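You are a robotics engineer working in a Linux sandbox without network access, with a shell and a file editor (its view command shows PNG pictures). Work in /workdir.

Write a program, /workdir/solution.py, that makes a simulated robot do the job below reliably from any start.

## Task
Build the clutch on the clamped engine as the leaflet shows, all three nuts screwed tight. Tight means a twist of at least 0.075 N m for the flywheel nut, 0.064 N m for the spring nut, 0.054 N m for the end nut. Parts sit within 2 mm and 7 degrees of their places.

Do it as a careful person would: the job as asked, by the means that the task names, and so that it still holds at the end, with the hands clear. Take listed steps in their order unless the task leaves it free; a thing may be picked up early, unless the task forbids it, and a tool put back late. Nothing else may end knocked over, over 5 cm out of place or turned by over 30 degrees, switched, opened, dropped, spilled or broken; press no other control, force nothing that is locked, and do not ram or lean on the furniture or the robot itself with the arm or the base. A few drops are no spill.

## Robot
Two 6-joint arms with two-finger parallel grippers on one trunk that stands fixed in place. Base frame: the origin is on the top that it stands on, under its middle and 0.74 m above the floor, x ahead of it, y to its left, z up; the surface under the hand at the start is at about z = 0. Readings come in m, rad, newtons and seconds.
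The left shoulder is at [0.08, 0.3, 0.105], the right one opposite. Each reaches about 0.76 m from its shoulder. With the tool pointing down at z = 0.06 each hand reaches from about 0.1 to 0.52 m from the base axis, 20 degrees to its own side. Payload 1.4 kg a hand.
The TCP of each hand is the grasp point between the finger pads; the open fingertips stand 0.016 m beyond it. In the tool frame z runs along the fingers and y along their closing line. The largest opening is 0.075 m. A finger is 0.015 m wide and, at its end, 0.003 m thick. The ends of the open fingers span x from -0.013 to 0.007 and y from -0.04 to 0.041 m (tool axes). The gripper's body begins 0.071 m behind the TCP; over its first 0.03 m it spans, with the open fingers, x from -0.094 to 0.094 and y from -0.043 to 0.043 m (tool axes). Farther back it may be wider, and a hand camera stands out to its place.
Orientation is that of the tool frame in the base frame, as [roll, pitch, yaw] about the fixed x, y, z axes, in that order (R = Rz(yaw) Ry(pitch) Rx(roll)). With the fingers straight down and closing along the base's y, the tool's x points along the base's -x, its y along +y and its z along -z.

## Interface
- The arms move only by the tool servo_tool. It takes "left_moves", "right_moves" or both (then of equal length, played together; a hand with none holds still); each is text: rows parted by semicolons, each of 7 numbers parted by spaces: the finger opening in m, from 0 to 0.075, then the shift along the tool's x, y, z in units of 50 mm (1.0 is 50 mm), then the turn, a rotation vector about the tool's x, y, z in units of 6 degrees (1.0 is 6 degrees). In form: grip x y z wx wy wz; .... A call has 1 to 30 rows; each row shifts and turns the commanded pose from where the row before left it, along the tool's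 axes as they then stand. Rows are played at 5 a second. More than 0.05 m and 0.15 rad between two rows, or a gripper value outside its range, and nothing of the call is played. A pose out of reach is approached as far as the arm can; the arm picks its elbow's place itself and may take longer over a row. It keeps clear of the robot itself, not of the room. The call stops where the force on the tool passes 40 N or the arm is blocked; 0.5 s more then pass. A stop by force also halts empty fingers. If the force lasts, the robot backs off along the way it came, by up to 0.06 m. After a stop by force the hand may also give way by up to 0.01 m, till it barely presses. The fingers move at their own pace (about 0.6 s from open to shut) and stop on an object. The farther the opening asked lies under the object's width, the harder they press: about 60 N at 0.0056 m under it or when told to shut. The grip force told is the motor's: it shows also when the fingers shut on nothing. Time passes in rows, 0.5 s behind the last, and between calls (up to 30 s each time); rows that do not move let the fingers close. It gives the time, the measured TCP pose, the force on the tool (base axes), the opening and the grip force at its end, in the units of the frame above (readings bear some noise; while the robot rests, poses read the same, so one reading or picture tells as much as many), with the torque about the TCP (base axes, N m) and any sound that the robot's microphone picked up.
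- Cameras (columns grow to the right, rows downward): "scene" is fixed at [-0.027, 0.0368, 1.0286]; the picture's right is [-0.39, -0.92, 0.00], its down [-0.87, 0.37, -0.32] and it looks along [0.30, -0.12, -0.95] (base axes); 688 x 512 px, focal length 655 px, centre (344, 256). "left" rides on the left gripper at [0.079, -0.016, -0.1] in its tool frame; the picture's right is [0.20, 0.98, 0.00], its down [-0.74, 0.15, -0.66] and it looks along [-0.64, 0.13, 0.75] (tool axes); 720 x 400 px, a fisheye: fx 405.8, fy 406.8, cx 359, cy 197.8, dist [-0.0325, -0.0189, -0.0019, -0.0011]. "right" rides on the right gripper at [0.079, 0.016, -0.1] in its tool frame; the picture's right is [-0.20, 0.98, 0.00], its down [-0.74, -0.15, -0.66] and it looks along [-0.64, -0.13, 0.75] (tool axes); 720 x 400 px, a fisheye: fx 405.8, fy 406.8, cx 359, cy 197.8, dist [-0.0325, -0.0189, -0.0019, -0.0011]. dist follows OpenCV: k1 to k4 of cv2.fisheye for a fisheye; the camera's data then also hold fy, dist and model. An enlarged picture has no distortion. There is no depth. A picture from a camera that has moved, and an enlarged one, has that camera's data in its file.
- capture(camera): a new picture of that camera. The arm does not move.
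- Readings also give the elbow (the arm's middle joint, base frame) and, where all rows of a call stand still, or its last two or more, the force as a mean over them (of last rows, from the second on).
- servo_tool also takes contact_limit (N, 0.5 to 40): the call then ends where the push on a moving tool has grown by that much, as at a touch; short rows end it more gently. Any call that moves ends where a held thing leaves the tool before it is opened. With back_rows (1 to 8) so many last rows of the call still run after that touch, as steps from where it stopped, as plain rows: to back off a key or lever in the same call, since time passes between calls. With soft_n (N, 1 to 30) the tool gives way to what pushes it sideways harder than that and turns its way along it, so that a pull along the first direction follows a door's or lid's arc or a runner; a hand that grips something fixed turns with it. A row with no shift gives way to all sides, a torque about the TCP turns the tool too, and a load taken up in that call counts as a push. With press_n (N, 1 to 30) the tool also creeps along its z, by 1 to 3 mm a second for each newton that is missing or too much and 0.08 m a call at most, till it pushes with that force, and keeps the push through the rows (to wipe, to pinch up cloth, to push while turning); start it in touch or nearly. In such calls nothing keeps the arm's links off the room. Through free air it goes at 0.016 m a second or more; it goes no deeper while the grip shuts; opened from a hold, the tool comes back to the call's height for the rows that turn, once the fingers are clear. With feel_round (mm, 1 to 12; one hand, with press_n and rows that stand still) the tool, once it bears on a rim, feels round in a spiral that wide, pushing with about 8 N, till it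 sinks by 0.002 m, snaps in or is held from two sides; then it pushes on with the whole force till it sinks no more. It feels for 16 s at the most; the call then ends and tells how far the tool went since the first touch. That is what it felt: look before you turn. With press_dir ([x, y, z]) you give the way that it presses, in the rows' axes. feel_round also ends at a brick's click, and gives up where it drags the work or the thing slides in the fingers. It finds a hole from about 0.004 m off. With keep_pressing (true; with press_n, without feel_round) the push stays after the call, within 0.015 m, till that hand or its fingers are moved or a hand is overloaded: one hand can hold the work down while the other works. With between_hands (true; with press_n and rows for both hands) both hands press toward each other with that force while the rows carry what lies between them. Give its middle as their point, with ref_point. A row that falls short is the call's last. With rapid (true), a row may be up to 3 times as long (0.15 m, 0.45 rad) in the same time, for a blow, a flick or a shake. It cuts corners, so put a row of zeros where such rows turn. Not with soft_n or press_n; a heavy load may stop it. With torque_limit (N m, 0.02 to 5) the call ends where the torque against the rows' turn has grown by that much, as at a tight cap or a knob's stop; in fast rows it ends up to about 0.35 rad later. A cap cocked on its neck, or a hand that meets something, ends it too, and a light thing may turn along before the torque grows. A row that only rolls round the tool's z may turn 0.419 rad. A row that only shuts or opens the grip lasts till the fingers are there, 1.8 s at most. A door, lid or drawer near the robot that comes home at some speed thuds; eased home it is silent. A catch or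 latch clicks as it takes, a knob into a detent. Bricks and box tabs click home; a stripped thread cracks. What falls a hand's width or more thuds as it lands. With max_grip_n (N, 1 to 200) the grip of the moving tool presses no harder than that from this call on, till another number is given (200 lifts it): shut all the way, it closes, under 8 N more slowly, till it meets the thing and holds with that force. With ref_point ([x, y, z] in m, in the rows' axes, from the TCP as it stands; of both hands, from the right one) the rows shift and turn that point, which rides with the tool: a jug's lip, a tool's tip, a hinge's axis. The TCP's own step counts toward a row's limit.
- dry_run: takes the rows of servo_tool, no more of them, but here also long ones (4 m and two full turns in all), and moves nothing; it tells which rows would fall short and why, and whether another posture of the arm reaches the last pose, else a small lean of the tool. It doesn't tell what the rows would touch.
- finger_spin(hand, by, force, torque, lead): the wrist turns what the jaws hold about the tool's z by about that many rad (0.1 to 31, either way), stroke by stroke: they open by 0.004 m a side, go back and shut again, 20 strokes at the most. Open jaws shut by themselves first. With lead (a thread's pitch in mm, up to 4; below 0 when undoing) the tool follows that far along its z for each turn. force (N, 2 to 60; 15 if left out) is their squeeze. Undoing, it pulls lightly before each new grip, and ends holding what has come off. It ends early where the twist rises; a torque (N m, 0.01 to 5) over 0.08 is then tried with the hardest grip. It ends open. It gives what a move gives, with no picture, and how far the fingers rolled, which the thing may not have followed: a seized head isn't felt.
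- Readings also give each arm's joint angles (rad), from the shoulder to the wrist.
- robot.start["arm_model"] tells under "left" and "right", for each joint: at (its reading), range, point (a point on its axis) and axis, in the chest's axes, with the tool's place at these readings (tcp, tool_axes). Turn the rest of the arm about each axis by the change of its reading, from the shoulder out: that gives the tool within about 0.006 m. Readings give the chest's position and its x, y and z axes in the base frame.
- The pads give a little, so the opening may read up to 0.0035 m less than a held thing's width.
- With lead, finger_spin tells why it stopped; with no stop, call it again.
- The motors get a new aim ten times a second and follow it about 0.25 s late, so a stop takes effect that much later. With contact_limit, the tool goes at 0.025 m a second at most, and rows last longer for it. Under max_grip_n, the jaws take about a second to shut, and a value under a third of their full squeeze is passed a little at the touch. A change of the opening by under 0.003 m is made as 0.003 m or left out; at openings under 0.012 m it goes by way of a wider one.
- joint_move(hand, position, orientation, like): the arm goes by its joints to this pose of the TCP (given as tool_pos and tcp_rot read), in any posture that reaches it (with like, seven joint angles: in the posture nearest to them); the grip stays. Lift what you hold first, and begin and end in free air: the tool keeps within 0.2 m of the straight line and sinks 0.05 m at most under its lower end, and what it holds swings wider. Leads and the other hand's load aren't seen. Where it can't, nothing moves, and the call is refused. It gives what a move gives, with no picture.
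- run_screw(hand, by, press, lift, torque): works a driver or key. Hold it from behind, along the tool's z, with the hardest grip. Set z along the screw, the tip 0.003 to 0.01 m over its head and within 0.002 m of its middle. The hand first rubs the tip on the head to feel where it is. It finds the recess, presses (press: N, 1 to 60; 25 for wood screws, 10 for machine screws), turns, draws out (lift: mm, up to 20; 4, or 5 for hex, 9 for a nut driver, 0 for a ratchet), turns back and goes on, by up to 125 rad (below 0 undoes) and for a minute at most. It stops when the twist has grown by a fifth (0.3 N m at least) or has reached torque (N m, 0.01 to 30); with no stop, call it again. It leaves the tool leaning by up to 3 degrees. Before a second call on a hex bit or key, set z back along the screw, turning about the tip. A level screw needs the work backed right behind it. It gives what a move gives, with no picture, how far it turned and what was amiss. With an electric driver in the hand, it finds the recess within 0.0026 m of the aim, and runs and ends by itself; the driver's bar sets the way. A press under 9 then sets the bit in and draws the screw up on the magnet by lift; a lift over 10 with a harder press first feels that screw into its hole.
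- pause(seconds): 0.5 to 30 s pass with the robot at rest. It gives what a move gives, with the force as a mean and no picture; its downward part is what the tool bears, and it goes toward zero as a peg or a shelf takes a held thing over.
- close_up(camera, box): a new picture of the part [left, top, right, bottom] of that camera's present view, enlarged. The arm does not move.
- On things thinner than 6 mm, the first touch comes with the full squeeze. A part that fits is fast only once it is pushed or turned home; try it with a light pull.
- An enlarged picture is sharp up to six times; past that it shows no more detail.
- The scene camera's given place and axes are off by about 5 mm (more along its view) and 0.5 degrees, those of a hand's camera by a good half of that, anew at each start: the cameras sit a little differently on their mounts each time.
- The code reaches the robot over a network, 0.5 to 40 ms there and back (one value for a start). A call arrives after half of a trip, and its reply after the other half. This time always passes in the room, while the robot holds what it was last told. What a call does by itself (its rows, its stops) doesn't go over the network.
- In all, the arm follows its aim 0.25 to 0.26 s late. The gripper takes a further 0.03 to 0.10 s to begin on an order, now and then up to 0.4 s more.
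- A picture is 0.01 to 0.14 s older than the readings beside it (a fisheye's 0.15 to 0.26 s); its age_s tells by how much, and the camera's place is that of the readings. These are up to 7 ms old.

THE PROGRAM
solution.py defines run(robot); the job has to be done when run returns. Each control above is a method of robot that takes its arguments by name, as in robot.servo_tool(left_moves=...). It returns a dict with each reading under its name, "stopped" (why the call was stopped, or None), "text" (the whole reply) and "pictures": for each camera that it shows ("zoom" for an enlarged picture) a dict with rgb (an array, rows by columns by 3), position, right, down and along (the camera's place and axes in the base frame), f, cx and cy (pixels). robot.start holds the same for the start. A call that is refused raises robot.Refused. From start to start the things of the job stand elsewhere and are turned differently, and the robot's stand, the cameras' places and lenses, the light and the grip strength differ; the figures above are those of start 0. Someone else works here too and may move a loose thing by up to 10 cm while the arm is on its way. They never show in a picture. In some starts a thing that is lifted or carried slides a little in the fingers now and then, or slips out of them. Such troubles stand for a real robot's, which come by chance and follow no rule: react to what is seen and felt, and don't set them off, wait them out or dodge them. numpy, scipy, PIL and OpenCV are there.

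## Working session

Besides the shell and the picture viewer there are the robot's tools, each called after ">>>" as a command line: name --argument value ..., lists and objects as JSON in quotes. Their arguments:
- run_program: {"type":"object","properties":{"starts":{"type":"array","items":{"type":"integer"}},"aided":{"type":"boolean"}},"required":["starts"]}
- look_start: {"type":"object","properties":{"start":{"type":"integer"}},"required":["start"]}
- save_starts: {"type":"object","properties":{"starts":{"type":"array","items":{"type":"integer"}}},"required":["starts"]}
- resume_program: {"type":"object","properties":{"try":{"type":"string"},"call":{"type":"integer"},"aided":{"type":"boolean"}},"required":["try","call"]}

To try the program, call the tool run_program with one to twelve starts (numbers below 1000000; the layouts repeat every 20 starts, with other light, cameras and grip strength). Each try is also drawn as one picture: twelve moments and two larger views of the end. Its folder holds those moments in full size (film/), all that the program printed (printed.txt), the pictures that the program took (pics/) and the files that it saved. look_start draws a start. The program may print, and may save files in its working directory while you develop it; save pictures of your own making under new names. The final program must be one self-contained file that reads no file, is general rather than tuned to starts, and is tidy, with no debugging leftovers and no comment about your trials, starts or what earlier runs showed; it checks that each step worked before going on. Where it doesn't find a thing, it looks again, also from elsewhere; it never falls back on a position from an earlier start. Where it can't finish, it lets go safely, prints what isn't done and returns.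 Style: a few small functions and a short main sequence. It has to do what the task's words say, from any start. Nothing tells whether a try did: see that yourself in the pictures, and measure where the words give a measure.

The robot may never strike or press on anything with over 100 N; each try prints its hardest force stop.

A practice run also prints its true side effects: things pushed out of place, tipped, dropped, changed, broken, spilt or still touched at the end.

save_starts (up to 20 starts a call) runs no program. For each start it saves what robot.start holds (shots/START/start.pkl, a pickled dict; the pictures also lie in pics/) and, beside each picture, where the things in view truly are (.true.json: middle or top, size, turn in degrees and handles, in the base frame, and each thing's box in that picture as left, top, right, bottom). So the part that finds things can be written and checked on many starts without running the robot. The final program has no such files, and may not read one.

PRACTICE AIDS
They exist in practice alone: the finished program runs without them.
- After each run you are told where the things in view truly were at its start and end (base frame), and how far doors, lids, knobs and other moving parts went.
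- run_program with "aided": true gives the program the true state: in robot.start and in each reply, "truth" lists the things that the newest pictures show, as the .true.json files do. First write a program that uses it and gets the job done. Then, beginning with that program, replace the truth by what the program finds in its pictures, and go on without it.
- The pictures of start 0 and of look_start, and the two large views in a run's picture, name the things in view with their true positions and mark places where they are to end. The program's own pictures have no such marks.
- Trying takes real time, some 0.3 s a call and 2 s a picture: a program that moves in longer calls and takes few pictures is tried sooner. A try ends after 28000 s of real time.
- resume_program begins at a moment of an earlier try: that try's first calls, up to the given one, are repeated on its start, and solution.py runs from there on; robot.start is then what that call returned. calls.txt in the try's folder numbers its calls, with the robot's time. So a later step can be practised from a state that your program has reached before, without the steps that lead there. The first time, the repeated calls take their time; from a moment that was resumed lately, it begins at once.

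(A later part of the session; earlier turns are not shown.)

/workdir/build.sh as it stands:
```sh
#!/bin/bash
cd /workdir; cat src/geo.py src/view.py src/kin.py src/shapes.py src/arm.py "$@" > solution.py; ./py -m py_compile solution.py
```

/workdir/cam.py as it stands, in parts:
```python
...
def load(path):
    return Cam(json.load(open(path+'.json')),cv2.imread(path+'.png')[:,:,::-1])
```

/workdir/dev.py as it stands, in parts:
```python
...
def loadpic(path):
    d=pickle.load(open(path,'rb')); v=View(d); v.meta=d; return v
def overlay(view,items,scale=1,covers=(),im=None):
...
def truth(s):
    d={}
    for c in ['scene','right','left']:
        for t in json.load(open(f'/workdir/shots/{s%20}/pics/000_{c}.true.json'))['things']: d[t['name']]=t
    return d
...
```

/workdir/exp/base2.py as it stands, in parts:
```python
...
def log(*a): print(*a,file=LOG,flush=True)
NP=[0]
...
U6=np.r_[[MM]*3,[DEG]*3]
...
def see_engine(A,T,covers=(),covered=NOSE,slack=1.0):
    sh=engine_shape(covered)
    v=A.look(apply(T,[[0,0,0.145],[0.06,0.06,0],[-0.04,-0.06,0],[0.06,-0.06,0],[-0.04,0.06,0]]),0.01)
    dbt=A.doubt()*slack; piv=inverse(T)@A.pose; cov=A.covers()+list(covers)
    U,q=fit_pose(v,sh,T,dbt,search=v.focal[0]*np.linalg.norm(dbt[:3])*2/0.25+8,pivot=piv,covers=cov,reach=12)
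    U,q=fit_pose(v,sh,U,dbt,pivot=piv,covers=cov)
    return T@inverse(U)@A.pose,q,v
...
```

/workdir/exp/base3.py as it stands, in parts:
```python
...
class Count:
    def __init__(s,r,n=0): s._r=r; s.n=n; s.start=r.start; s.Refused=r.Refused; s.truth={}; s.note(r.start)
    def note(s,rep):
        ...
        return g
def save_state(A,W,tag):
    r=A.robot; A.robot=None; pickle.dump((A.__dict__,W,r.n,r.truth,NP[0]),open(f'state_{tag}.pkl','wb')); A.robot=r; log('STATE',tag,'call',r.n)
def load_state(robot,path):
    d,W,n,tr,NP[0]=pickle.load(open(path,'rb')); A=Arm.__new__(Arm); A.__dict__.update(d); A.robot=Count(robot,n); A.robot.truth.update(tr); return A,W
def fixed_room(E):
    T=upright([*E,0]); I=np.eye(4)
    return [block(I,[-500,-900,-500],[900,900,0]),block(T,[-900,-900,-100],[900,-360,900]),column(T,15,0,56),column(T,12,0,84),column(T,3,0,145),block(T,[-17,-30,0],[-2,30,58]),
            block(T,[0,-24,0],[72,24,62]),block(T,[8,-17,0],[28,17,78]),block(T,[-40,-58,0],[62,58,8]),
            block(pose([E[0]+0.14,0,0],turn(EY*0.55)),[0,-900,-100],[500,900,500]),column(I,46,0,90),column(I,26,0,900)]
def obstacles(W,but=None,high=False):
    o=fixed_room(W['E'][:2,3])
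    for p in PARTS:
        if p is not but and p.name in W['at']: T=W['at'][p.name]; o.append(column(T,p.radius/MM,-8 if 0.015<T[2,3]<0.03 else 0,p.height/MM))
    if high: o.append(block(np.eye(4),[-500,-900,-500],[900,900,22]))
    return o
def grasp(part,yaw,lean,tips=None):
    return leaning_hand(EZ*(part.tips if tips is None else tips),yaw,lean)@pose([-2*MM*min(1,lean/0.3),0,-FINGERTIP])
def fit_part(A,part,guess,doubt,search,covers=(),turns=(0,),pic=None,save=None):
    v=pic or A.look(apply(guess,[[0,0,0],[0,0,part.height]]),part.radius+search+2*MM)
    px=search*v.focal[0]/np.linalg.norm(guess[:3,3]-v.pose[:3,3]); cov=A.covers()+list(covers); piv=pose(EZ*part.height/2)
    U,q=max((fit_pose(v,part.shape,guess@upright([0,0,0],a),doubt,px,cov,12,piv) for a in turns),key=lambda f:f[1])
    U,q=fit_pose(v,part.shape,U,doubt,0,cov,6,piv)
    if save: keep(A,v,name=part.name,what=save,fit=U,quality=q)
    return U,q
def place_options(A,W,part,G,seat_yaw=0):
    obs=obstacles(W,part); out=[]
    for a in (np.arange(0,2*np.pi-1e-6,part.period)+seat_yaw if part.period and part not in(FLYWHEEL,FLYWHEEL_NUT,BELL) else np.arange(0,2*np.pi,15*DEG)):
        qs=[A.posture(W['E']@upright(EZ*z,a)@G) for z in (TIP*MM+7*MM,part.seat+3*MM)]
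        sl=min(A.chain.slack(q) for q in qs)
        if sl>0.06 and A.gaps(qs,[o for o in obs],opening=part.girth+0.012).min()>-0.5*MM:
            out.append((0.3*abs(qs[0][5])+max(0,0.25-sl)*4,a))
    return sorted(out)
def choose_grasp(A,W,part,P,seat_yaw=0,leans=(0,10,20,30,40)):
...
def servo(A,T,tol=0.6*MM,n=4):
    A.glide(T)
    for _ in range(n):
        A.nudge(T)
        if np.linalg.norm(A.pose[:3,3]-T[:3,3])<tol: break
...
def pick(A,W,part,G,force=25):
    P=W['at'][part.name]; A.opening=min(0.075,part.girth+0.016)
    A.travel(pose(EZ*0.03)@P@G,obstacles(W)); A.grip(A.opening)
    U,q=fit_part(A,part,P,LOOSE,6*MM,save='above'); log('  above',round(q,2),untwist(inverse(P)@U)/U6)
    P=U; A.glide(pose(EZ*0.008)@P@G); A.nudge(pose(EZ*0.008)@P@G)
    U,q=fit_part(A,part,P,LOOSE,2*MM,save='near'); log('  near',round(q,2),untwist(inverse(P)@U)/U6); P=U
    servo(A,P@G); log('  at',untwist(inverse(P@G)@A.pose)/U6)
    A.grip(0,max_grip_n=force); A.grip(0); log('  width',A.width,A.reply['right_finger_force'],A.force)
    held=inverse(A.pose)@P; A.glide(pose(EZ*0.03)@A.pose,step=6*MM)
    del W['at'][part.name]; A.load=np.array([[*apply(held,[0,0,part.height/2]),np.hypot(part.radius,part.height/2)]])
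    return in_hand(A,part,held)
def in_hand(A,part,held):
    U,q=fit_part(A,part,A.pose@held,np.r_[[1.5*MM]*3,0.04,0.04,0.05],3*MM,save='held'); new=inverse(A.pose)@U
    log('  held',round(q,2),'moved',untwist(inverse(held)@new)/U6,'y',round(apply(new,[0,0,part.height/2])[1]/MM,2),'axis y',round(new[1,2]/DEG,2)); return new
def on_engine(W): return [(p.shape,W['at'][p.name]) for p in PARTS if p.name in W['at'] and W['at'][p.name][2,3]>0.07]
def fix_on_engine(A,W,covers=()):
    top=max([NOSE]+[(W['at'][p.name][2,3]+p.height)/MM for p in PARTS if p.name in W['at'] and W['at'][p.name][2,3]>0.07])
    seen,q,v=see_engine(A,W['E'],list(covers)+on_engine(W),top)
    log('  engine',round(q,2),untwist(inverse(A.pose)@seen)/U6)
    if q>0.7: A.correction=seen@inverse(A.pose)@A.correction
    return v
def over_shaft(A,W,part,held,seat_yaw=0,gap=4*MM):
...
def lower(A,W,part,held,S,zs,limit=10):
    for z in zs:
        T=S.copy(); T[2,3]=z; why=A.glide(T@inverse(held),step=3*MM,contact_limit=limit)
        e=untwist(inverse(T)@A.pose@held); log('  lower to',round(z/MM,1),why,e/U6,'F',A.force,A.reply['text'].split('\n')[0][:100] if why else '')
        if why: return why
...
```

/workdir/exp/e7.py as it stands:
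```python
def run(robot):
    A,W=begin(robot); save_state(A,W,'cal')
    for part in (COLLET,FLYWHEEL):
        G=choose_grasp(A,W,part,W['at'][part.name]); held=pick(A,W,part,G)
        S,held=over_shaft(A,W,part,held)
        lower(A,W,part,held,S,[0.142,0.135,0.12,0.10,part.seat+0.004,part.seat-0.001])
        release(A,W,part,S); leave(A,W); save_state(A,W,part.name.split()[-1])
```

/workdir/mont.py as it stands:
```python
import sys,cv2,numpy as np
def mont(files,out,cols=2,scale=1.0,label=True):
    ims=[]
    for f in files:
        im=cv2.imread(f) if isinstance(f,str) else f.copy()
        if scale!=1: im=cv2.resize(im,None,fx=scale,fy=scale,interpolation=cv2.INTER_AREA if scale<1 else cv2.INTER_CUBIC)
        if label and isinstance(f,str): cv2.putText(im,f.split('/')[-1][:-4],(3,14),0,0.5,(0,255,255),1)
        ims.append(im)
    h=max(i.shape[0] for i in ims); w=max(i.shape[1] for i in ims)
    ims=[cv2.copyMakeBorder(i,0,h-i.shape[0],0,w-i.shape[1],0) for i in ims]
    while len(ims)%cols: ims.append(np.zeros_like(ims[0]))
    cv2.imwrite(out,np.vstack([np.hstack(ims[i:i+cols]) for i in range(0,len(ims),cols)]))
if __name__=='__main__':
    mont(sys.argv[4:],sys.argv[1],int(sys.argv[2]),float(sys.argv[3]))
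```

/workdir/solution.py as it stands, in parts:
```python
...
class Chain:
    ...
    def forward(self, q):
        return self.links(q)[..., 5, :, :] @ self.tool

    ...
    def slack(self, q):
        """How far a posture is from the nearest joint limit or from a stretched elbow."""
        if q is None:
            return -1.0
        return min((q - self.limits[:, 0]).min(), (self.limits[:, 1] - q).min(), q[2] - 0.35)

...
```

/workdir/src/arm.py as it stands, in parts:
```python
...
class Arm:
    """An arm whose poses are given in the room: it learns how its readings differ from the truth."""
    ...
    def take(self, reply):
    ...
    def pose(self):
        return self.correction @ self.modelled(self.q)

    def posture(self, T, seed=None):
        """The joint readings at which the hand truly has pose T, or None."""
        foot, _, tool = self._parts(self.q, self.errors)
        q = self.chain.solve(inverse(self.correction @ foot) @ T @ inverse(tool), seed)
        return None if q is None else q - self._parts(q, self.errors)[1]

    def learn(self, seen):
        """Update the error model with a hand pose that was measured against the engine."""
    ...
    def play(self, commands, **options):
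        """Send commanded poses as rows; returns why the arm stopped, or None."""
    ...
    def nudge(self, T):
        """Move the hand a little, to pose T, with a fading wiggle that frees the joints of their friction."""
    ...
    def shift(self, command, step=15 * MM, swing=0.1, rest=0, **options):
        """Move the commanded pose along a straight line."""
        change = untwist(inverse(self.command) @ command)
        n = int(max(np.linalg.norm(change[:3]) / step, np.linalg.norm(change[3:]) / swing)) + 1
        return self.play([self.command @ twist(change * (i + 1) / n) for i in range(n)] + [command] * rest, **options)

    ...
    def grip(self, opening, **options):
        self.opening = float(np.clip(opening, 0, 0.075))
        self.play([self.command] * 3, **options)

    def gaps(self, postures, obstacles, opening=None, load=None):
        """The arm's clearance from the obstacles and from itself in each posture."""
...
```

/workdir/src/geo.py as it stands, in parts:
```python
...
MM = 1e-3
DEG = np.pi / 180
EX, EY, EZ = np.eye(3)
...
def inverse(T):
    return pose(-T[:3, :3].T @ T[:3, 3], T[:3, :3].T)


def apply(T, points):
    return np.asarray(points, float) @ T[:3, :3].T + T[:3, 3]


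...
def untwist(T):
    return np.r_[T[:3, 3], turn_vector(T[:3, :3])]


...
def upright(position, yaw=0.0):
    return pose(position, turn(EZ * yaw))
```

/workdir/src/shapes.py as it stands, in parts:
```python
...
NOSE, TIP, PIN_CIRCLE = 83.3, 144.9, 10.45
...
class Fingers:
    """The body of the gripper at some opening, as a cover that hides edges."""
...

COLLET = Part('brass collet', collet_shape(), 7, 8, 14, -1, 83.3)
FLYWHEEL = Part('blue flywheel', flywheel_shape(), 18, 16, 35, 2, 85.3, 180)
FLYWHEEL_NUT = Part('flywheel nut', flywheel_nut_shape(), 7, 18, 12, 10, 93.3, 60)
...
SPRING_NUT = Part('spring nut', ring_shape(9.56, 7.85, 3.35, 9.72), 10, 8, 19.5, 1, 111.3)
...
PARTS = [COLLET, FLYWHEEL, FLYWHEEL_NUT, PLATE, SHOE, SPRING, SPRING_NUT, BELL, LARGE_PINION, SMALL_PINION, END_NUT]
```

```bash
cd /workdir && cat $(ls -d runs/* | tail -1)/log.txt | cut -c1-230
```

```text
mount 0.9098671674728394 [ 0.13 -0.49 -3.49 -0.47  0.18 -0.18]
engine 0.8367237448692322 [-0.69 -7.22  7.54  1.62  1.    0.15] [16.72 12.18  7.57  1.61  3.31  2.72]
engine 0.8831173777580261 [-3.48  1.64 -1.88 -0.1   0.04 -0.24] [2.14 2.14 1.45 0.51 0.52 0.37]
engine 0.9201601147651672 [-2.18  0.61  0.93  0.32 -0.37  0.18] [1.67 1.65 1.21 0.45 0.45 0.33]
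engine 0.8152129650115967 [-0.75  0.73  0.45 -0.23 -0.07 -0.29] [1.36 1.11 1.57 0.4  0.36 0.35]
```

```bash
cd /workdir && ./py - <<'EOF'
s=open('exp/base3.py').read()
a=s.index('def save_state'); b=s.index('def fixed_room')
s=s[:a]+'''def save_state(A,W,tag):
    r=A.robot; pickle.dump(({k:v for k,v in A.__dict__.items() if k not in('robot','chain','lens')},W,r.n,r.truth,NP[0],r.first),open(f'state_{tag}.pkl','wb')); log('STATE',tag,'call',r.n)
def load_state(robot,path):
    d,W,n,tr,NP[0],first=pickle.load(open(path,'rb')); r=Count(robot,n); r.start=r.first=first; A=Arm(r,'right'); A.__dict__.update(d); r.truth={**tr,**r.truth}; return A,W
'''+s[b:]
s=s.replace("s.start=r.start;","s.start=s.first=r.start;")
open('exp/base3.py','w').write(s)
EOF
./build.sh exp/base2.py exp/base3.py exp/e7.py
```

```text
(no output)
```

>>> run_program --starts '[0]' --aided true

```text
start 0: the program crashed; ended at 44 s after 25 calls; force stops 0; side effects: cl collet is still touched; picture: runs/012_start0/film.png
truly, at the start (base frame, m): brass collet middle [0.295, 0.071, 0.021], turned -65.0 degrees; blue flywheel middle [0.413, -0.06, 0.008], turned -106.0 degrees; pressure plate middle [0.295, 0.019, 0.019], turned 10.0 degrees; yellow clutch shoe middle [0.186, -0.234, 0.02], turned 26.0 degrees; clutch spring middle [0.256, 0.089, 0.005], turned -136.0 degrees; two-speed clutch bell middle [0.191, 0.039, 0.021], turned 110.0 degrees; large pinion middle [0.285, -0.249, 0.021], turned 126.0 degrees; small pinion middle [0.395, 0.019, 0.021], turned 160.0 degrees; flywheel nut middle [0.349, -0.423, 0.007], turned 171.0 degrees; spring nut middle [0.235, -0.241, 0.021], turned -99.0 degrees; end nut middle [0.345, 0.071, 0.022], turned -90.0 degrees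; short coil spring middle [0.379, 0.238, 0.032], turned 120.0 degrees; thin spring collar middle [0.379, 0.288, 0.013], turned -90.0 degrees; thick spring collar middle [0.427, 0.288, 0.016], turned -90.0 degrees; long coil spring middle [0.427, 0.238, 0.034], turned -20.0 degrees; spring cup middle [0.379, 0.338, 0.015], turned -90.0 degrees
truly, at the end (base frame, m): brass collet middle [0.294, 0.07, 0.046], turned -65.0 degrees; blue flywheel middle [0.413, -0.06, 0.008], turned -106.0 degrees; pressure plate middle [0.295, 0.019, 0.019], turned 10.0 degrees; clutch spring middle [0.256, 0.089, 0.005], turned -136.0 degrees; two-speed clutch bell middle [0.191, 0.039, 0.021], turned 110.0 degrees; small pinion middle [0.395, 0.019, 0.021], turned 160.0 degrees; flywheel nut middle [0.349, -0.423, 0.007], turned 171.0 degrees; end nut middle [0.345, 0.071, 0.022], turned -90.0 degrees; clutch parts board middle [0.345, 0.045, 0.011], turned -90.0 degrees; short coil spring middle [0.379, 0.238, 0.032], turned 120.0 degrees; thin spring collar middle [0.379, 0.288, 0.013], turned -90.0 degrees; thick spring collar middle [0.427, 0.288, 0.016], turned -90.0 degrees; long coil spring middle [0.427, 0.238, 0.034], turned -20.0 degrees; spring cup middle [0.379, 0.338, 0.015], turned -90.0 degrees; spring cup middle [0.427, 0.338, 0.015], turned -90.0 degrees; spring board middle [0.355, 0.288, 0.011], turned -90.0 degrees
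Traceback (most recent call last):
  File "solution.py", line 950, in run
    S,held=over_shaft(A,W,part,held)
           ~~~~~~~~~~^^^^^^^^^^^^^^^
  File "solution.py", line 919, in over_shaft
    a=place_options(A,W,part,inverse(held),seat_yaw)[0][1]; S=W['E']@upright(EZ*(TIP*MM+gap),a)
      ~~~~~~~~~~~~~~~~~~~~~~~~~~~~~~~~~~~~~~~~~~~~~~^^^
IndexError: list index out of range
```

```bash
cd /workdir && cat $(ls -d runs/* | tail -1)/log.txt | tail -n +6 | cut -c1-230
```

```text
STATE cal call 10
brass collet grasp yaw/lean 119.99999999999999 10.0
  above 0.95 [-1.7   0.93  1.22  0.32  0.49  0.01]
  near 0.89 [ 0.47  0.24  0.06 -0.2  -0.02  0.01]
  at [-1.17 -0.89  0.29  0.16 -0.16  0.29]
  width 0.0129 23.7 [1.43 2.28 1.2 ]
  held 0.86 moved [ 0.74  0.37  0.16  0.59 -0.2  -0.  ] y 0.21 axis y 0.37
```

```bash
cd /workdir && cat >> dev.py <<'EOF'
def show(run,ids,out='v/a.png',size=400,cols=4,fit=True):
    import os
    d=sorted(glob.glob(f'/workdir/runs/{run}*'))[-1]; ims=[]
    if ids is None: ids=[int(f[-7:-4]) for f in sorted(glob.glob(d+'/pic[0-9]*.pkl'))]
    for i in ids:
        v=loadpic(f'{d}/pic{i:03d}.pkl'); m=v.meta; v.rgb=(255*(v.rgb/255.)**0.75).astype(np.uint8); items=[]
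        if fit and m.get('fit') is not None: items=[([p for p in PARTS if p.name==m['name']][0].shape,m['fit'])]
        im=overlay(v,items,covers=[(Fingers(m['w']),m['hand'])]); im=cv2.resize(im,(size,size*im.shape[0]//im.shape[1]),interpolation=cv2.INTER_AREA)
        cv2.putText(im,f"{i} {m.get('name','')[-12:]} {m.get('what','')} {m.get('quality',0):.2f}",(3,14),0,0.5,(0,255,255),1); ims.append(im)
    mont(ims,out,cols)
class Fake:
    def __init__(s): s.start={}; s.Refused=Exception
EOF
cat > /tmp/t.py <<'EOF'
from dev import *
import os; os.chdir('/tmp')
exec(open('/workdir/exp/base2.py').read()); exec(open('/workdir/exp/base3.py').read())
A,W=load_state(Fake(),'/workdir/runs/012_start0/state_cal.pkl')
for lean in (0,10,20,30):
  G=grasp(COLLET,0,lean*DEG); print(lean,[(a,round(A.chain.slack(A.posture(W['E']@upright(EZ*0.152,a*DEG)@G)),2)) for a in range(-90,180,20)])
  print([round(A.gaps(A.posture(W['E']@upright(EZ*0.086,a*DEG)@G),obstacles(W),opening=0.026)[0]*1000,1) for a in range(-60,150,20)])
os.chdir('/workdir'); show('012',None)
EOF
./py /tmp/t.py | sed 's/np.float64//g'
```

```text
0 [(-90, (0.06)), (-70, (0.05)), (-50, (0.04)), (-30, (0.02)), (-10, (0.01)), (10, (-0.01)), (30, (-0.01)), (50, (-0.01)), (70, (0.01)), (90, (0.02)), (110, (0.04)), (130, (0.05)), (150, (0.06)), (170, (-0.27))]
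[(2.4), (2.4), (2.4), (2.3), (2.3), (2.3), (2.3), (2.2), (2.2), (2.2), (2.2)]
10 [(-90, (-0.06)), (-70, (-0.0)), (-50, (0.06)), (-30, (0.12)), (-10, (0.16)), (10, (0.19)), (30, (0.21)), (50, (0.2)), (70, (0.17)), (90, (0.13)), (110, (0.07)), (130, (0.01)), (150, (-0.05)), (170, (-0.35))]
[(2.2), (2.2), (2.2), (2.2), (2.2), (2.1), (2.1), (2.1), (2.0), (2.0), (2.0)]
20 [(-90, (-0.19)), (-70, (-0.07)), (-50, (0.06)), (-30, (0.2)), (-10, (0.31)), (10, (0.39)), (30, (0.42)), (50, (0.4)), (70, (0.33)), (90, (0.22)), (110, (0.09)), (130, (-0.05)), (150, (-0.18)), (170, (-0.44))]
[(1.9), (1.9), (1.9), (1.9), (1.9), (1.8), (1.8), (1.7), (1.7), (1.7), (1.7)]
30 [(-90, (-0.35)), (-70, (-0.17)), (-50, (0.05)), (-30, (0.27)), (-10, (0.46)), (10, (0.58)), (30, (0.63)), (50, (0.59)), (70, (0.48)), (90, (0.3)), (110, (0.08)), (130, (-0.14)), (150, (-0.32)), (170, (-0.53))]
[(1.6), (1.7), (1.7), (1.6), (1.6), (1.5), (1.5), (1.5), (1.4), (1.4), (1.4)]
```

View /workdir/v/a.png

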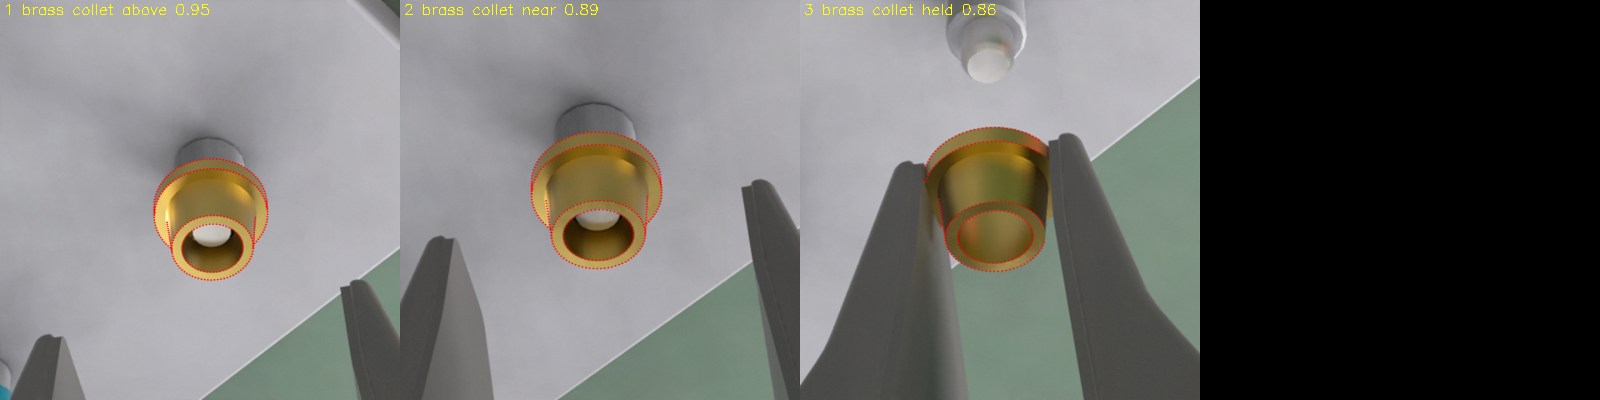

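```bash
cd /workdir && sed -i 's/opening=part.girth+0.012).min()>-0.5\*MM/opening=part.girth+0.012,load=np.zeros((0,4))).min()>-0.5*MM/' exp/base3.py && sed -i 's/        A.nudge(T)$/        A.nudge(T); log("   nudge",untwist(inverse(T)@A.pose)\/U6)/' exp/base3.py && sed -i "s/A.load=np.array(\[\[\*apply(held,\[0,0,part.height\/2\]),np.hypot(part.radius,part.height\/2)\]\])/A.load=load_balls(part,held)/" exp/base3.py && cat >> exp/base3.py <<'EOF'
def load_balls(part,held):
    a=np.arange(8)*np.pi/4; r=min(3*MM,part.height/2)
    P=np.array([[(part.radius-r)*np.cos(x)*k,(part.radius-r)*np.sin(x)*k,z] for x in a for k,z in((1,r),(0.6,part.height-r))]+[[0,0,r]])
    return np.c_[apply(held,P),np.full(len(P),r)]
EOF
./build.sh exp/base2.py exp/base3.py exp/e7.py
```

```text
(no output)
```

>>> run_program --starts '[0]' --aided true

```text
start 0: the program ran to its end; ended at 113 s after 81 calls; force stops 0; side effects: none; picture: runs/013_start0/film.png
truly, at the start (base frame, m): brass collet middle [0.295, 0.071, 0.021], turned -65.0 degrees; blue flywheel middle [0.413, -0.06, 0.008], turned -106.0 degrees; pressure plate middle [0.295, 0.019, 0.019], turned 10.0 degrees; yellow clutch shoe middle [0.186, -0.234, 0.02], turned 26.0 degrees; clutch spring middle [0.256, 0.089, 0.005], turned -136.0 degrees; two-speed clutch bell middle [0.191, 0.039, 0.021], turned 110.0 degrees; large pinion middle [0.285, -0.249, 0.021], turned 126.0 degrees; small pinion middle [0.395, 0.019, 0.021], turned 160.0 degrees; flywheel nut middle [0.349, -0.423, 0.007], turned 171.0 degrees; spring nut middle [0.235, -0.241, 0.021], turned -99.0 degrees; end nut middle [0.345, 0.071, 0.022], turned -90.0 degrees; short coil spring middle [0.379, 0.238, 0.032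], turned 120.0 degrees; thin spring collar middle [0.379, 0.288, 0.013], turned -90.0 degrees; thick spring collar middle [0.427, 0.288, 0.016], turned -90.0 degrees; long coil spring middle [0.427, 0.238, 0.034], turned -20.0 degrees; spring cup middle [0.379, 0.338, 0.015], turned -90.0 degrees
truly, at the end (base frame, m): brass collet middle [0.335, -0.13, 0.088], turned -90.0 degrees; blue flywheel middle [0.336, -0.129, 0.094], turned -112.0 degrees; pressure plate middle [0.295, 0.019, 0.019], turned 10.0 degrees; yellow clutch shoe middle [0.186, -0.234, 0.02], turned 26.0 degrees; clutch spring middle [0.256, 0.089, 0.005], turned -136.0 degrees; two-speed clutch bell middle [0.191, 0.039, 0.021], turned 110.0 degrees; large pinion middle [0.285, -0.249, 0.021], turned 126.0 degrees; small pinion middle [0.395, 0.019, 0.021], turned 160.0 degrees; flywheel nut middle [0.349, -0.423, 0.007], turned 171.0 degrees; spring nut middle [0.235, -0.241, 0.021], turned -99.0 degrees; end nut middle [0.345, 0.071, 0.022], turned -90.0 degrees; short coil spring middle [0.379, 0.238, 0.032], turned 120.0 degrees; thin spring collar middle [0.379, 0.288, 0.013], turned -90.0 degrees; thick spring collar middle [0.427, 0.288, 0.016], turned -90.0 degrees; long coil spring middle [0.427, 0.238, 0.034], turned -20.0 degrees; spring cup middle [0.379, 0.338, 0.015], turned -90.0 degrees
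```

```bash
cd /workdir && cat $(ls -d runs/* | tail -1)/log.txt | tail -n +6 | cut -c1-230
```

```text
STATE cal call 10
brass collet grasp yaw/lean 119.99999999999999 10.0
  above 0.95 [-1.26  0.76  1.18  0.37  0.49 -0.  ]
  near 0.89 [ 1.25  0.56  0.02 -0.15  0.04  0.01]
   nudge [-0.05  0.21  1.25  0.08 -0.01  0.  ]
   nudge [ 0.84 -0.33  0.94  0.08  0.39  0.01]
   nudge [ 1.07 -0.18  1.41  0.05  0.22 -0.11]
   nudge [0.22 0.16 0.39 0.01 0.09 0.23]
  at [0.22 0.16 0.39 0.01 0.09 0.23]
  width 0.0129 23.7 [0.6  0.9  0.15]
  held 0.84 moved [ 0.01  0.02  0.35  0.31 -0.34 -0.  ] y 0.22 axis y 0.37
  held 1.0 moved [ 0.07 -0.23  0.28  0.2   0.22 -0.  ] y 0.27 axis y 0.28
  engine 0.92 [ 1.38  0.78 -0.08 -0.01 -0.   -0.24]
  off [-0.26 -0.85  0.18  0.04  0.31  0.15]
  engine 0.92 [-0.03  0.04 -0.03 -0.02  0.04  0.11]
  off [ 0.24 -0.22  0.24  0.12  0.08 -0.  ]
  lower to 142.0 None [ 0.86 -0.29  0.75 -0.02 -0.01 -0.06] F [5.3 3.9 3.1] 
  lower to 135.0 None [ 0.22 -0.65 -0.87 -0.12 -0.07 -0.  ] F [3.3 1.6 1.7] 
  lower to 120.0 None [ 0.14 -0.23  0.4  -0.12 -0.07 -0.  ] F [-0.7 -0.8 -0.7] 
  lower to 100.0 None [ 0.75  0.38  0.6  -0.04 -0.09 -0.13] F [1.8 1.2 0.9] 
  lower to 87.3 None [ 0.2  -0.17  2.59 -0.1   0.01 -0.05] F [0.5 0.4 0.7] 
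  lower to 82.3 None [ 0.15 -0.38  2.97 -0.02  0.12 -0.1 ] F [1.7 0.5 3.8] 
  placed 0.81 [ -0.1   -0.43  83.73   0.37  -0.35 -90.  ] {'name': 'brass collet', 'centre': [0.335, -0.13, 0.088], 'size': [0.014, 0.014, 0.008], 'yaw': -91.0, 'tilt': 0, 'foot_top_z': [0.084, 0.092]}
STATE collet call 42
blue flywheel grasp yaw/lean 135.0 10.0
  above 0.79 [ 0.08  0.34  0.66 -0.24  0.01  0.59]
  near 0.79 [ 0.52  0.29 -0.95  0.06 -0.05 -0.05]
   nudge [ 0.61 -0.44  0.67  0.05  0.2  -0.02]
   nudge [ 0.26 -0.12  1.13  0.18  0.19  0.04]
   nudge [ 0.43 -0.33  0.7   0.19  0.13  0.09]
   nudge [ 0.34 -0.21  0.37 -0.31  0.02  0.21]
  at [ 0.34 -0.21  0.37 -0.31  0.02  0.21]
  width 0.0354 23.9 [-0.07 -0.24  0.22]
  held 0.89 moved [-0.35 -0.85  1.19 -0.31  0.49 -0.12] y 0.24 axis y -0.32
  held 0.83 moved [ 0.07 -0.12  0.01 -0.29 -0.13  0.09] y 0.26 axis y -0.44
  engine 0.87 [ 1.52  0.81  0.02 -0.02  0.05 -0.09]
  off [-0.18 -2.27  0.17 -0.14 -0.15  0.54]
  engine 0.9 [-0.23  0.33 -0.05  0.06 -0.05 -0.07]
  off [ 1.18  0.18  0.88 -0.06  0.   -0.02]
  engine 0.87 [-0.09 -0.93 -0.27 -0.05 -0.02  0.1 ]
  off [ 1.13  0.38  0.56 -0.09 -0.02 -0.06]
  engine 0.9 [-0.05 -0.26  0.24  0.04  0.02  0.12]
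  off [ 0.92  0.34  0.13 -0.13 -0.   -0.23]
  engine 0.9 [-0.07 -0.13 -0.05  0.    0.05 -0.03]
  off [-0.55  0.13 -1.14  0.05 -0.   -0.16]
  lower to 142.0 None [ 0.49  0.07 -0.21  0.13 -0.32  0.02] F [1.9 0.9 0.7] 
  lower to 135.0 None [ 0.11  0.04 -0.13  0.13 -0.32  0.02] F [1.7 0.5 1.2] 
  lower to 120.0 None [-0.04 -0.3   0.04  0.05 -0.41  0.02] F [ 2.4  0.2 -0.4] 
  lower to 100.0 None [-0.1   0.2   0.21  0.09 -0.21  0.04] F [-0.1 -1.1 -0.3] 
  lower to 89.3 None [ 0.8  -0.45 -0.18  0.05 -0.25  0.04] F [2.7 0.7 1.5] 
  lower to 84.3 None [-0.08  0.19  1.61  0.25 -0.04  0.04] F [1.4 0.2 0.4] 
  placed 0.81 [   0.59   -0.64   85.97   -0.36    0.32 -111.13] {'name': 'blue flywheel', 'centre': [0.336, -0.129, 0.094], 'size': [0.036, 0.036, 0.017], 'yaw': -112.0, 'tilt': 0, 'foot_top_z': [0.086, 0.103]}
STATE flywheel call 81
```

```bash
cd /workdir && sed -i 's/; log("   nudge".*$//' exp/base3.py && sed -i "s/14, -1, 83.3)/14, -1, 83.8)/; s/35, 2, 85.3, 180/35, 2, 85.9, 180/" src/shapes.py && cat > exp/e8.py <<'EOF'
def run(robot):
    A,W=load_state(robot,'/workdir/runs/013_start0/state_flywheel.pkl')
    part=SPRING_NUT
    G=choose_grasp(A,W,part,W['at'][part.name]); held=pick(A,W,part,G)
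    S,held=over_shaft(A,W,part,held); W['held']=held; W['S']=S; save_state(A,W,'over')
    lower(A,W,part,held,S,[0.142,0.138,0.13,0.12,0.115,0.11,0.105,0.10,0.093])
    log(A.reply['text'])
    in_hand(A,part,held); log(A.robot.truth[part.name]); save_state(A,W,'down')
EOF
./build.sh exp/base2.py exp/base3.py exp/e8.py
```

```text
(no output)
```

>>> resume_program --try "013_start0" --call 81 --aided true

```text
start 0: the program ran to its end; ended at 163 s after 39 calls; force stops 0; side effects: cl adjuster is still touched; picture: runs/014_start0/film.png
truly, at the start (base frame, m): brass collet middle [0.295, 0.071, 0.021], turned -65.0 degrees; blue flywheel middle [0.413, -0.06, 0.008], turned -106.0 degrees; pressure plate middle [0.295, 0.019, 0.019], turned 10.0 degrees; yellow clutch shoe middle [0.186, -0.234, 0.02], turned 26.0 degrees; clutch spring middle [0.256, 0.089, 0.005], turned -136.0 degrees; two-speed clutch bell middle [0.191, 0.039, 0.021], turned 110.0 degrees; large pinion middle [0.285, -0.249, 0.021], turned 126.0 degrees; small pinion middle [0.395, 0.019, 0.021], turned 160.0 degrees; flywheel nut middle [0.349, -0.423, 0.007], turned 171.0 degrees; spring nut middle [0.235, -0.241, 0.021], turned -99.0 degrees; end nut middle [0.345, 0.071, 0.022], turned -90.0 degrees; short coil spring middle [0.379, 0.238, 0.032], turned 120.0 degrees; thin spring collar middle [0.379, 0.288, 0.013], turned -90.0 degrees; thick spring collar middle [0.427, 0.288, 0.016], turned -90.0 degrees; long coil spring middle [0.427, 0.238, 0.034], turned -20.0 degrees; spring cup middle [0.379, 0.338, 0.015], turned -90.0 degrees
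truly, at the end (base frame, m): brass collet middle [0.335, -0.13, 0.088], turned -90.0 degrees; blue flywheel middle [0.336, -0.129, 0.094], turned -112.0 degrees; pressure plate middle [0.295, 0.019, 0.019], turned 10.0 degrees; yellow clutch shoe middle [0.186, -0.234, 0.02], turned 26.0 degrees; clutch spring middle [0.256, 0.089, 0.005], turned -136.0 degrees; two-speed clutch bell middle [0.191, 0.039, 0.021], turned 110.0 degrees; large pinion middle [0.285, -0.249, 0.021], turned 126.0 degrees; small pinion middle [0.395, 0.019, 0.021], turned 160.0 degrees; flywheel nut middle [0.349, -0.423, 0.007], turned 171.0 degrees; spring nut middle [0.335, -0.13, 0.122], turned -75.0 degrees; end nut middle [0.345, 0.071, 0.022], turned -90.0 degrees; short coil spring middle [0.379, 0.238, 0.032], turned 120.0 degrees; thin spring collar middle [0.379, 0.288, 0.013], turned -90.0 degrees; thick spring collar middle [0.427, 0.288, 0.016], turned -90.0 degrees; long coil spring middle [0.427, 0.238, 0.034], turned -20.0 degrees; spring cup middle [0.379, 0.338, 0.015], turned -90.0 degrees
```

```bash
cd /workdir && cat $(ls -d runs/* | tail -1)/log.txt | cut -c1-330
```

```text
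spring nut grasp yaw/lean 105.0 10.0
  above 0.73 [ 2.24  2.12 -1.1  -0.17 -0.25 -0.  ]
  near 0.8 [ 0.07 -0.44  0.44 -0.09  0.01  0.  ]
  at [ 0.53  0.17 -0.18  0.13  0.23  0.04]
  width 0.0187 23.5 [-0.3   0.32  0.09]
  held 0.91 moved [-0.37  0.2   0.44  0.36  0.04  0.  ] y 0.16 axis y 0.1
  held 0.93 moved [-0.07 -0.   -0.03 -0.01  0.4  -0.  ] y 0.2 axis y -0.29
  engine 0.85 [ 1.06  0.45 -0.39  0.01  0.16 -0.16]
  off [ 1.07 -1.63  0.96 -0.02  0.31  0.24]
  engine 0.88 [-0.04 -0.8  -0.09 -0.06 -0.02  0.14]
  off [ 0.91 -0.62  0.18 -0.21  0.1  -0.21]
  engine 0.89 [ 0.11  0.34 -0.01  0.07 -0.1  -0.  ]
  off [-0.85  0.75  0.35  0.26 -0.02  0.16]
  engine 0.91 [ 0.05  0.86  0.05 -0.04  0.06 -0.15]
  off [-1.05 -0.28  0.3   0.    0.05  0.16]
  engine 0.89 [ 0.03 -0.02  0.13  0.03  0.    0.03]
  off [-0.61 -0.18 -0.42 -0.06 -0.11 -0.13]
STATE over call 110
  lower to 142.0 None [-0.55  1.23  1.44  0.17  0.07  0.01] F [0.7 1.  1.7] 
  lower to 138.0 None [-0.57  1.18  1.54  0.01  0.03  0.01] F [ 1.3  0.3 -0.2] 
  lower to 130.0 None [-0.78  0.56  0.71  0.    0.03  0.12] F [6.2 3.  3.5] 
  lower to 120.0 None [-0.43  0.78  1.51 -0.16 -0.02  0.01] F [1.9 1.9 0.8] 
  lower to 115.0 None [-0.13  0.65  2.8  -0.19  0.09  0.02] F [2.8 1.2 3.3] 
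  lower to 110.0 None [ 0.03  0.74  7.56  0.47  0.27 -0.08] F [2.6 1.9 6.5] 
  lower to 105.0 None [-0.35  0.6  12.24  0.79  0.36  0.04] F [2.  0.9 7.9] 
  lower to 100.0 None [ 0.18  0.47 16.91  1.34  0.51 -0.07] F [ 1.4  1.7 10.7] 
  lower to 93.0 None [-0.04  0.45 23.36  2.44  0.8  -0.05] F [ 0.6  1.5 14.5] 
t: 163.1
left_tool_pos: [0.3948, 0.2969, 0.1177]
left_tcp_rot: [-3.138, -0.023, -3.14]
left_wrist_force: [0.6, -0.3, 0.6]
left_torque: [0.0, 0.01, 0.02]
left_grip_width: 0.075
left_finger_force: 0.0
left_joint angles: [0.007, 0.438, 0.0, 1.321, 1.403, 1.567, 0.007]
left_elbow: [0.1921, 0.2991, 0.3439]
right_tool_pos: [0.3329, -0.1279, 0.1362]
right_tcp_rot: [3.103, 0.237, -2.625]
right_wrist_force: [0.6, 1.5, 14.5]
right_torque: [-0.14, 0.07, -0.06]
right_grip_width: 0.0187
right_finger_force: 23.3
right_joint angles: [0.543, 0.14, 0.0, 1.618, 1.147, 1.538, 0.024]
right_elbow: [0.109, -0.2709, 0.3659]
right joints allow a turn about the tool's z of: [2.094, -2.094]
chest position: [0.0, -0.0001, 0.1051]
chest axes: [[1.0, 0.0, 0.0001], [0.0, 1.0, -0.0001], [-0.0001, 0.0001, 1.0]]
  held 0.85 moved [ 0.1  -0.2   0.08 -2.44 -0.95 -0.  ] y 0.18 axis y -0.0
{'name': 'spring nut', 'centre': [0.335, -0.13, 0.122], 'size': [0.02, 0.02, 0.008], 'yaw': -75.0, 'tilt': 0, 'foot_top_z': [0.118, 0.126]}
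STATE down call 120
```

```bash
cd /workdir && cat > exp/e9.py <<'EOF'
def brief(t): return ' | '.join(l for l in t.split('\n') if not l.startswith(('left_','chest','right_elbow')))
def run(robot):
    A,W=load_state(robot,'/workdir/runs/014_start0/state_down.pkl'); part=SPRING_NUT
    A.shift(A.command@pose([0,0,-0.022])); A.grip(0.032); A.command=A.reading; A.load=np.zeros((0,4))
    az=np.arctan2(W['E'][1,3]+0.3,W['E'][0,3]-0.06)
    P=W['E']@upright(EZ*0.118); G=grasp(part,az,0); servo(A,P@G); fix_on_engine(A,W); servo(A,P@G)
    U,q=fit_part(A,part,P,np.r_[[1*MM]*2,3*MM,0.03,0.03,0.1],4*MM,on_engine(W),save='placed'); log(q,untwist(inverse(W['E'])@U)/U6,A.robot.truth[part.name])
    save_state(A,W,'ready')
    for by in (3.0,12,31,31):
        r=A.take(A.robot.finger_spin(hand='right',by=by,force=15,torque=0.07,lead=0.8)); A.command=A.reading; log(brief(r['text']))
        log('hand',untwist(inverse(P@G)@A.pose)/U6)
        U,q=fit_part(A,part,U,np.r_[[1*MM]*2,3*MM,0.03,0.03,0.1],4*MM,on_engine(W),save='placed'); log(q,untwist(inverse(W['E'])@U)/U6,A.robot.truth[part.name])
EOF
./build.sh exp/base2.py exp/base3.py exp/e9.py
```

```text
(no output)
```

>>> resume_program --try "014_start0" --call 120 --aided true

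```text
start 0: the program ran to its end; ended at 371 s after 21 calls; force stops 0; side effects: cl wheel is still touched; picture: runs/015_start0/film.png
truly, at the start (base frame, m): brass collet middle [0.295, 0.071, 0.021], turned -65.0 degrees; blue flywheel middle [0.413, -0.06, 0.008], turned -106.0 degrees; pressure plate middle [0.295, 0.019, 0.019], turned 10.0 degrees; yellow clutch shoe middle [0.186, -0.234, 0.02], turned 26.0 degrees; clutch spring middle [0.256, 0.089, 0.005], turned -136.0 degrees; two-speed clutch bell middle [0.191, 0.039, 0.021], turned 110.0 degrees; large pinion middle [0.285, -0.249, 0.021], turned 126.0 degrees; small pinion middle [0.395, 0.019, 0.021], turned 160.0 degrees; flywheel nut middle [0.349, -0.423, 0.007], turned 171.0 degrees; spring nut middle [0.235, -0.241, 0.021], turned -99.0 degrees; end nut middle [0.345, 0.071, 0.022], turned -90.0 degrees; short coil spring middle [0.379, 0.238, 0.032], turned 120.0 degrees; thin spring collar middle [0.379, 0.288, 0.013], turned -90.0 degrees; thick spring collar middle [0.427, 0.288, 0.016], turned -90.0 degrees; long coil spring middle [0.427, 0.238, 0.034], turned -20.0 degrees; spring cup middle [0.379, 0.338, 0.015], turned -90.0 degrees
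truly, at the end (base frame, m): brass collet middle [0.335, -0.13, 0.088], turned -93.0 degrees; blue flywheel middle [0.335, -0.129, 0.094], turned -124.0 degrees; pressure plate middle [0.295, 0.019, 0.019], turned 10.0 degrees; yellow clutch shoe middle [0.186, -0.234, 0.02], turned 26.0 degrees; clutch spring middle [0.256, 0.089, 0.005], turned -136.0 degrees; two-speed clutch bell middle [0.191, 0.039, 0.021], turned 110.0 degrees; large pinion middle [0.285, -0.249, 0.021], turned 126.0 degrees; small pinion middle [0.395, 0.019, 0.021], turned 160.0 degrees; spring nut middle [0.335, -0.13, 0.122], turned -119.0 degrees; end nut middle [0.345, 0.071, 0.022], turned -90.0 degrees; short coil spring middle [0.379, 0.238, 0.032], turned 120.0 degrees; thin spring collar middle [0.379, 0.288, 0.013], turned -90.0 degrees; thick spring collar middle [0.427, 0.288, 0.016], turned -90.0 degrees; long coil spring middle [0.427, 0.238, 0.034], turned -20.0 degrees; spring cup middle [0.379, 0.338, 0.015], turned -90.0 degrees; spring cup middle [0.427, 0.338, 0.015], turned -90.0 degrees
```

```bash
cd /workdir && cat $(ls -d runs/* | tail -1)/log.txt | cut -c1-700
```

```text
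  engine 0.81 [-0.08 -1.53  0.05 -0.   -0.05  0.12]
0.7046671509742737 [  0.92  -0.77 117.13  -0.2    0.35  -0.01] {'name': 'spring nut', 'centre': [0.335, -0.13, 0.122], 'size': [0.02, 0.02, 0.008], 'yaw': -75.0, 'tilt': 0, 'foot_top_z': [0.118, 0.126]}
STATE ready call 133
t: 225.4 | right_tool_pos: [0.3345, -0.1276, 0.1222] | right_tcp_rot: [3.114, -0.033, 2.485] | right_wrist_force: [-1.4, 0.8, -0.4] | right_mean force: [-0.7, 0.17, -0.43] | right_torque: [0.0, -0.01, -0.04] | right_grip_width: 0.0747 | right_finger_force: 0.0 | right_joint angles: [0.419, 0.258, 0.0, 1.55, 1.325, 1.529, 1.075] | fingers rolled: 0.454 | strokes: 2 | stopped: the twist at the wrist rose to the torque asked for
hand [ 1.83 -3.41 16.59  0.59  0.66 69.17]
0.7782222628593445 [  0.36  -3.42 116.82   0.37   0.     0.  ] {'name': 'spring nut', 'centre': [0.335, -0.13, 0.122], 'size': [0.02, 0.02, 0.008], 'yaw': -101.0, 'tilt': 0, 'foot_top_z': [0.118, 0.126]}
t: 299.2 | right_tool_pos: [0.334, -0.124, 0.1229] | right_tcp_rot: [-3.129, -0.04, 1.653] | right_wrist_force: [1.3, 0.0, 0.5] | right_mean force: [0.98, 0.38, 0.43] | right_torque: [-0.02, 0.05, 0.02] | right_grip_width: 0.075 | right_finger_force: 0.0 | right_joint angles: [0.422, 0.133, 0.0, 1.702, 1.307, 1.529, 1.911] | fingers rolled: 0.314 | strokes: 3
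hand [  2.2   -0.    16.82   1.53   0.76 116.79]
0.7262851595878601 [ -1.5   -3.28 117.14   0.32  -0.02   0.  ] {'name': 'spring nut', 'centre': [0.335, -0.13, 0.122], 'size': [0.02, 0.02, 0.008], 'yaw': -117.0, 'tilt': 0, 'foot_top_z': [0.118, 0.126]}
t: 332.4 | right_tool_pos: [0.3341, -0.1309, 0.1189] | right_tcp_rot: [-3.116, -0.039, 1.494] | right_wrist_force: [0.6, 0.2, 0.3] | right_torque: [-0.06, -0.01, 0.03] | right_grip_width: 0.0182 | right_finger_force: 15.3 | right_joint angles: [0.407, 0.105, 0.0, 1.749, 1.295, 1.525, 2.054] | fingers rolled: 0.052 | strokes: 3 | stopped: the arm has no room for the strokes
hand [  6.07  -5.71  20.79   1.8    1.2  125.88]
0.8216740489006042 [ -1.58  -3.87 117.38   0.53  -0.11   0.01] {'name': 'spring nut', 'centre': [0.335, -0.13, 0.122], 'size': [0.02, 0.02, 0.008], 'yaw': -117.0, 'tilt': 0, 'foot_top_z': [0.118, 0.126]}
t: 370.9 | right_tool_pos: [0.3306, -0.1475, 0.1109] | right_tcp_rot: [-3.089, 0.01, 1.47] | right_wrist_force: [2.2, -1.2, 0.9] | right_mean force: [1.87, -0.17, 0.79] | right_torque: [-0.09, 0.0, 0.02] | right_grip_width: 0.0 | right_finger_force: 46.1 | right_joint angles: [0.379, 0.106, 0.0, 1.77, 1.316, 1.555, 2.051] | fingers rolled: 0.017 | strokes: 1 | stopped: the grip shut on nothing
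hand [ 17.82 -17.96  28.05   5.69   1.37 127.17]
0.7015743851661682 [ -2.43  -2.18 117.57   0.39  -0.38   0.  ] {'name': 'spring nut', 'centre': [0.335, -0.13, 0.122], 'size': [0.02, 0.02, 0.008], 'yaw': -119.0, 'tilt': 0, 'foot_top_z': [0.118, 0.126]}
```

```bash
cd /workdir && cat >> exp/base3.py <<'EOF'
def brief(t): return ' | '.join(l for l in t.split('\n') if not l.startswith(('left_','chest','right_elbow')))
def learn_engine(A,W,covers=()):
    A.correction=np.eye(4); top=max([NOSE]+[(W['at'][p.name][2,3]+p.height)/MM for p in PARTS if p.name in W['at'] and W['at'][p.name][2,3]>0.07])
    seen,q,v=see_engine(A,W['E'],list(covers)+on_engine(W),top,2.0)
    log('  learn',round(q,2),untwist(inverse(A.pose)@seen)/U6)
    if q>0.7: A.learn(seen)
def sweep(A,W,part,z,a0,a1,lean,dz=0,**opt):
    n=int(abs(a1-a0)/0.125)+1; q=A.q; path=[]
    for k in range(1,n+1):
        q=A.posture(W['E']@upright(EZ*(z+dz*k/n))@grasp(part,a0+(a1-a0)*k/n,lean),q); path.append(A.chain.forward(q))
    return A.play(path,**opt)
EOF
cat > exp/e10.py <<'EOF'
def run(robot):
    A,W=load_state(robot,'/workdir/runs/015_start0/state_ready.pkl'); part=SPRING_NUT
    az=np.arctan2(W['E'][1,3]+0.3,W['E'][0,3]-0.06); z=0.1178; a0,a1=az+1.75,az-1.75
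    A.correction=np.eye(4); A.grip(0.036)
    for a,b in ((az,a1),(a1,az),(az,a0)):
        sweep(A,W,part,z,a,b,0); A.nudge(W['E']@upright(EZ*z)@grasp(part,b,0)); learn_engine(A,W)
    U=W['E']@upright(EZ*z)
    for k in range(18):
        A.nudge(W['E']@upright(EZ*z)@grasp(part,a0,0)); A.grip(0,max_grip_n=15); A.grip(0); w=A.width
        why=sweep(A,W,part,z,a0,a1,0,-0.0005); e=untwist(inverse(W['E']@upright(EZ*z)@grasp(part,a1,0))@A.pose)/U6; tq=A.reply['right_torque']; F=A.force
        A.grip(0.030); sweep(A,W,part,z,a1,a0,0)
        U,q=fit_part(A,part,U,np.r_[[1*MM]*2,1*MM,0.01,0.01,0.1],3*MM,on_engine(W),save='placed' if k%4==0 else None); t=A.robot.truth[part.name]; l=untwist(inverse(W['E'])@U)/U6
        log(k,why,w,'end err',e,tq,F,'| fit',round(q,2),l[:3],t['yaw'],t['foot_top_z'],A.robot.truth['blue flywheel']['yaw']); z=t['foot_top_z'][0]
EOF
./build.sh exp/base2.py exp/base3.py exp/e10.py
```

```text
(no output)
```

>>> resume_program --try "015_start0" --call 133 --aided true

```text
start 0: the program ran to its end; ended at 537 s after 136 calls; force stops 0; side effects: none; picture: runs/016_start0/film.png
truly, at the start (base frame, m): brass collet middle [0.295, 0.071, 0.021], turned -65.0 degrees; blue flywheel middle [0.413, -0.06, 0.008], turned -106.0 degrees; pressure plate middle [0.295, 0.019, 0.019], turned 10.0 degrees; yellow clutch shoe middle [0.186, -0.234, 0.02], turned 26.0 degrees; clutch spring middle [0.256, 0.089, 0.005], turned -136.0 degrees; two-speed clutch bell middle [0.191, 0.039, 0.021], turned 110.0 degrees; large pinion middle [0.285, -0.249, 0.021], turned 126.0 degrees; small pinion middle [0.395, 0.019, 0.021], turned 160.0 degrees; flywheel nut middle [0.349, -0.423, 0.007], turned 171.0 degrees; spring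 nut middle [0.235, -0.241, 0.021], turned -99.0 degrees; end nut middle [0.345, 0.071, 0.022], turned -90.0 degrees; short coil spring middle [0.379, 0.238, 0.032], turned 120.0 degrees; thin spring collar middle [0.379, 0.288, 0.013], turned -90.0 degrees; thick spring collar middle [0.427, 0.288, 0.016], turned -90.0 degrees; long coil spring middle [0.427, 0.238, 0.034], turned -20.0 degrees; spring cup middle [0.379, 0.338, 0.015], turned -90.0 degrees
truly, at the end (base frame, m): brass collet middle [0.335, -0.13, 0.088], turned -90.0 degrees; blue flywheel middle [0.336, -0.129, 0.094], turned -112.0 degrees; pressure plate middle [0.295, 0.019, 0.019], turned 10.0 degrees; yellow clutch shoe middle [0.186, -0.234, 0.02], turned 26.0 degrees; clutch spring middle [0.256, 0.089, 0.005], turned -136.0 degrees; two-speed clutch bell middle [0.191, 0.039, 0.021], turned 110.0 degrees; large pinion middle [0.285, -0.249, 0.021], turned 126.0 degrees; small pinion middle [0.395, 0.019, 0.021], turned 160.0 degrees; flywheel nut middle [0.349, -0.423, 0.007], turned 171.0 degrees; spring nut middle [0.335, -0.13, 0.117], turned -75.0 degrees; end nut middle [0.345, 0.071, 0.022], turned -90.0 degrees; short coil spring middle [0.379, 0.238, 0.032], turned 120.0 degrees; thin spring collar middle [0.379, 0.288, 0.013], turned -90.0 degrees; thick spring collar middle [0.427, 0.288, 0.016], turned -90.0 degrees; long coil spring middle [0.427, 0.238, 0.034], turned -20.0 degrees; spring cup middle [0.379, 0.338, 0.015], turned -90.0 degrees
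```

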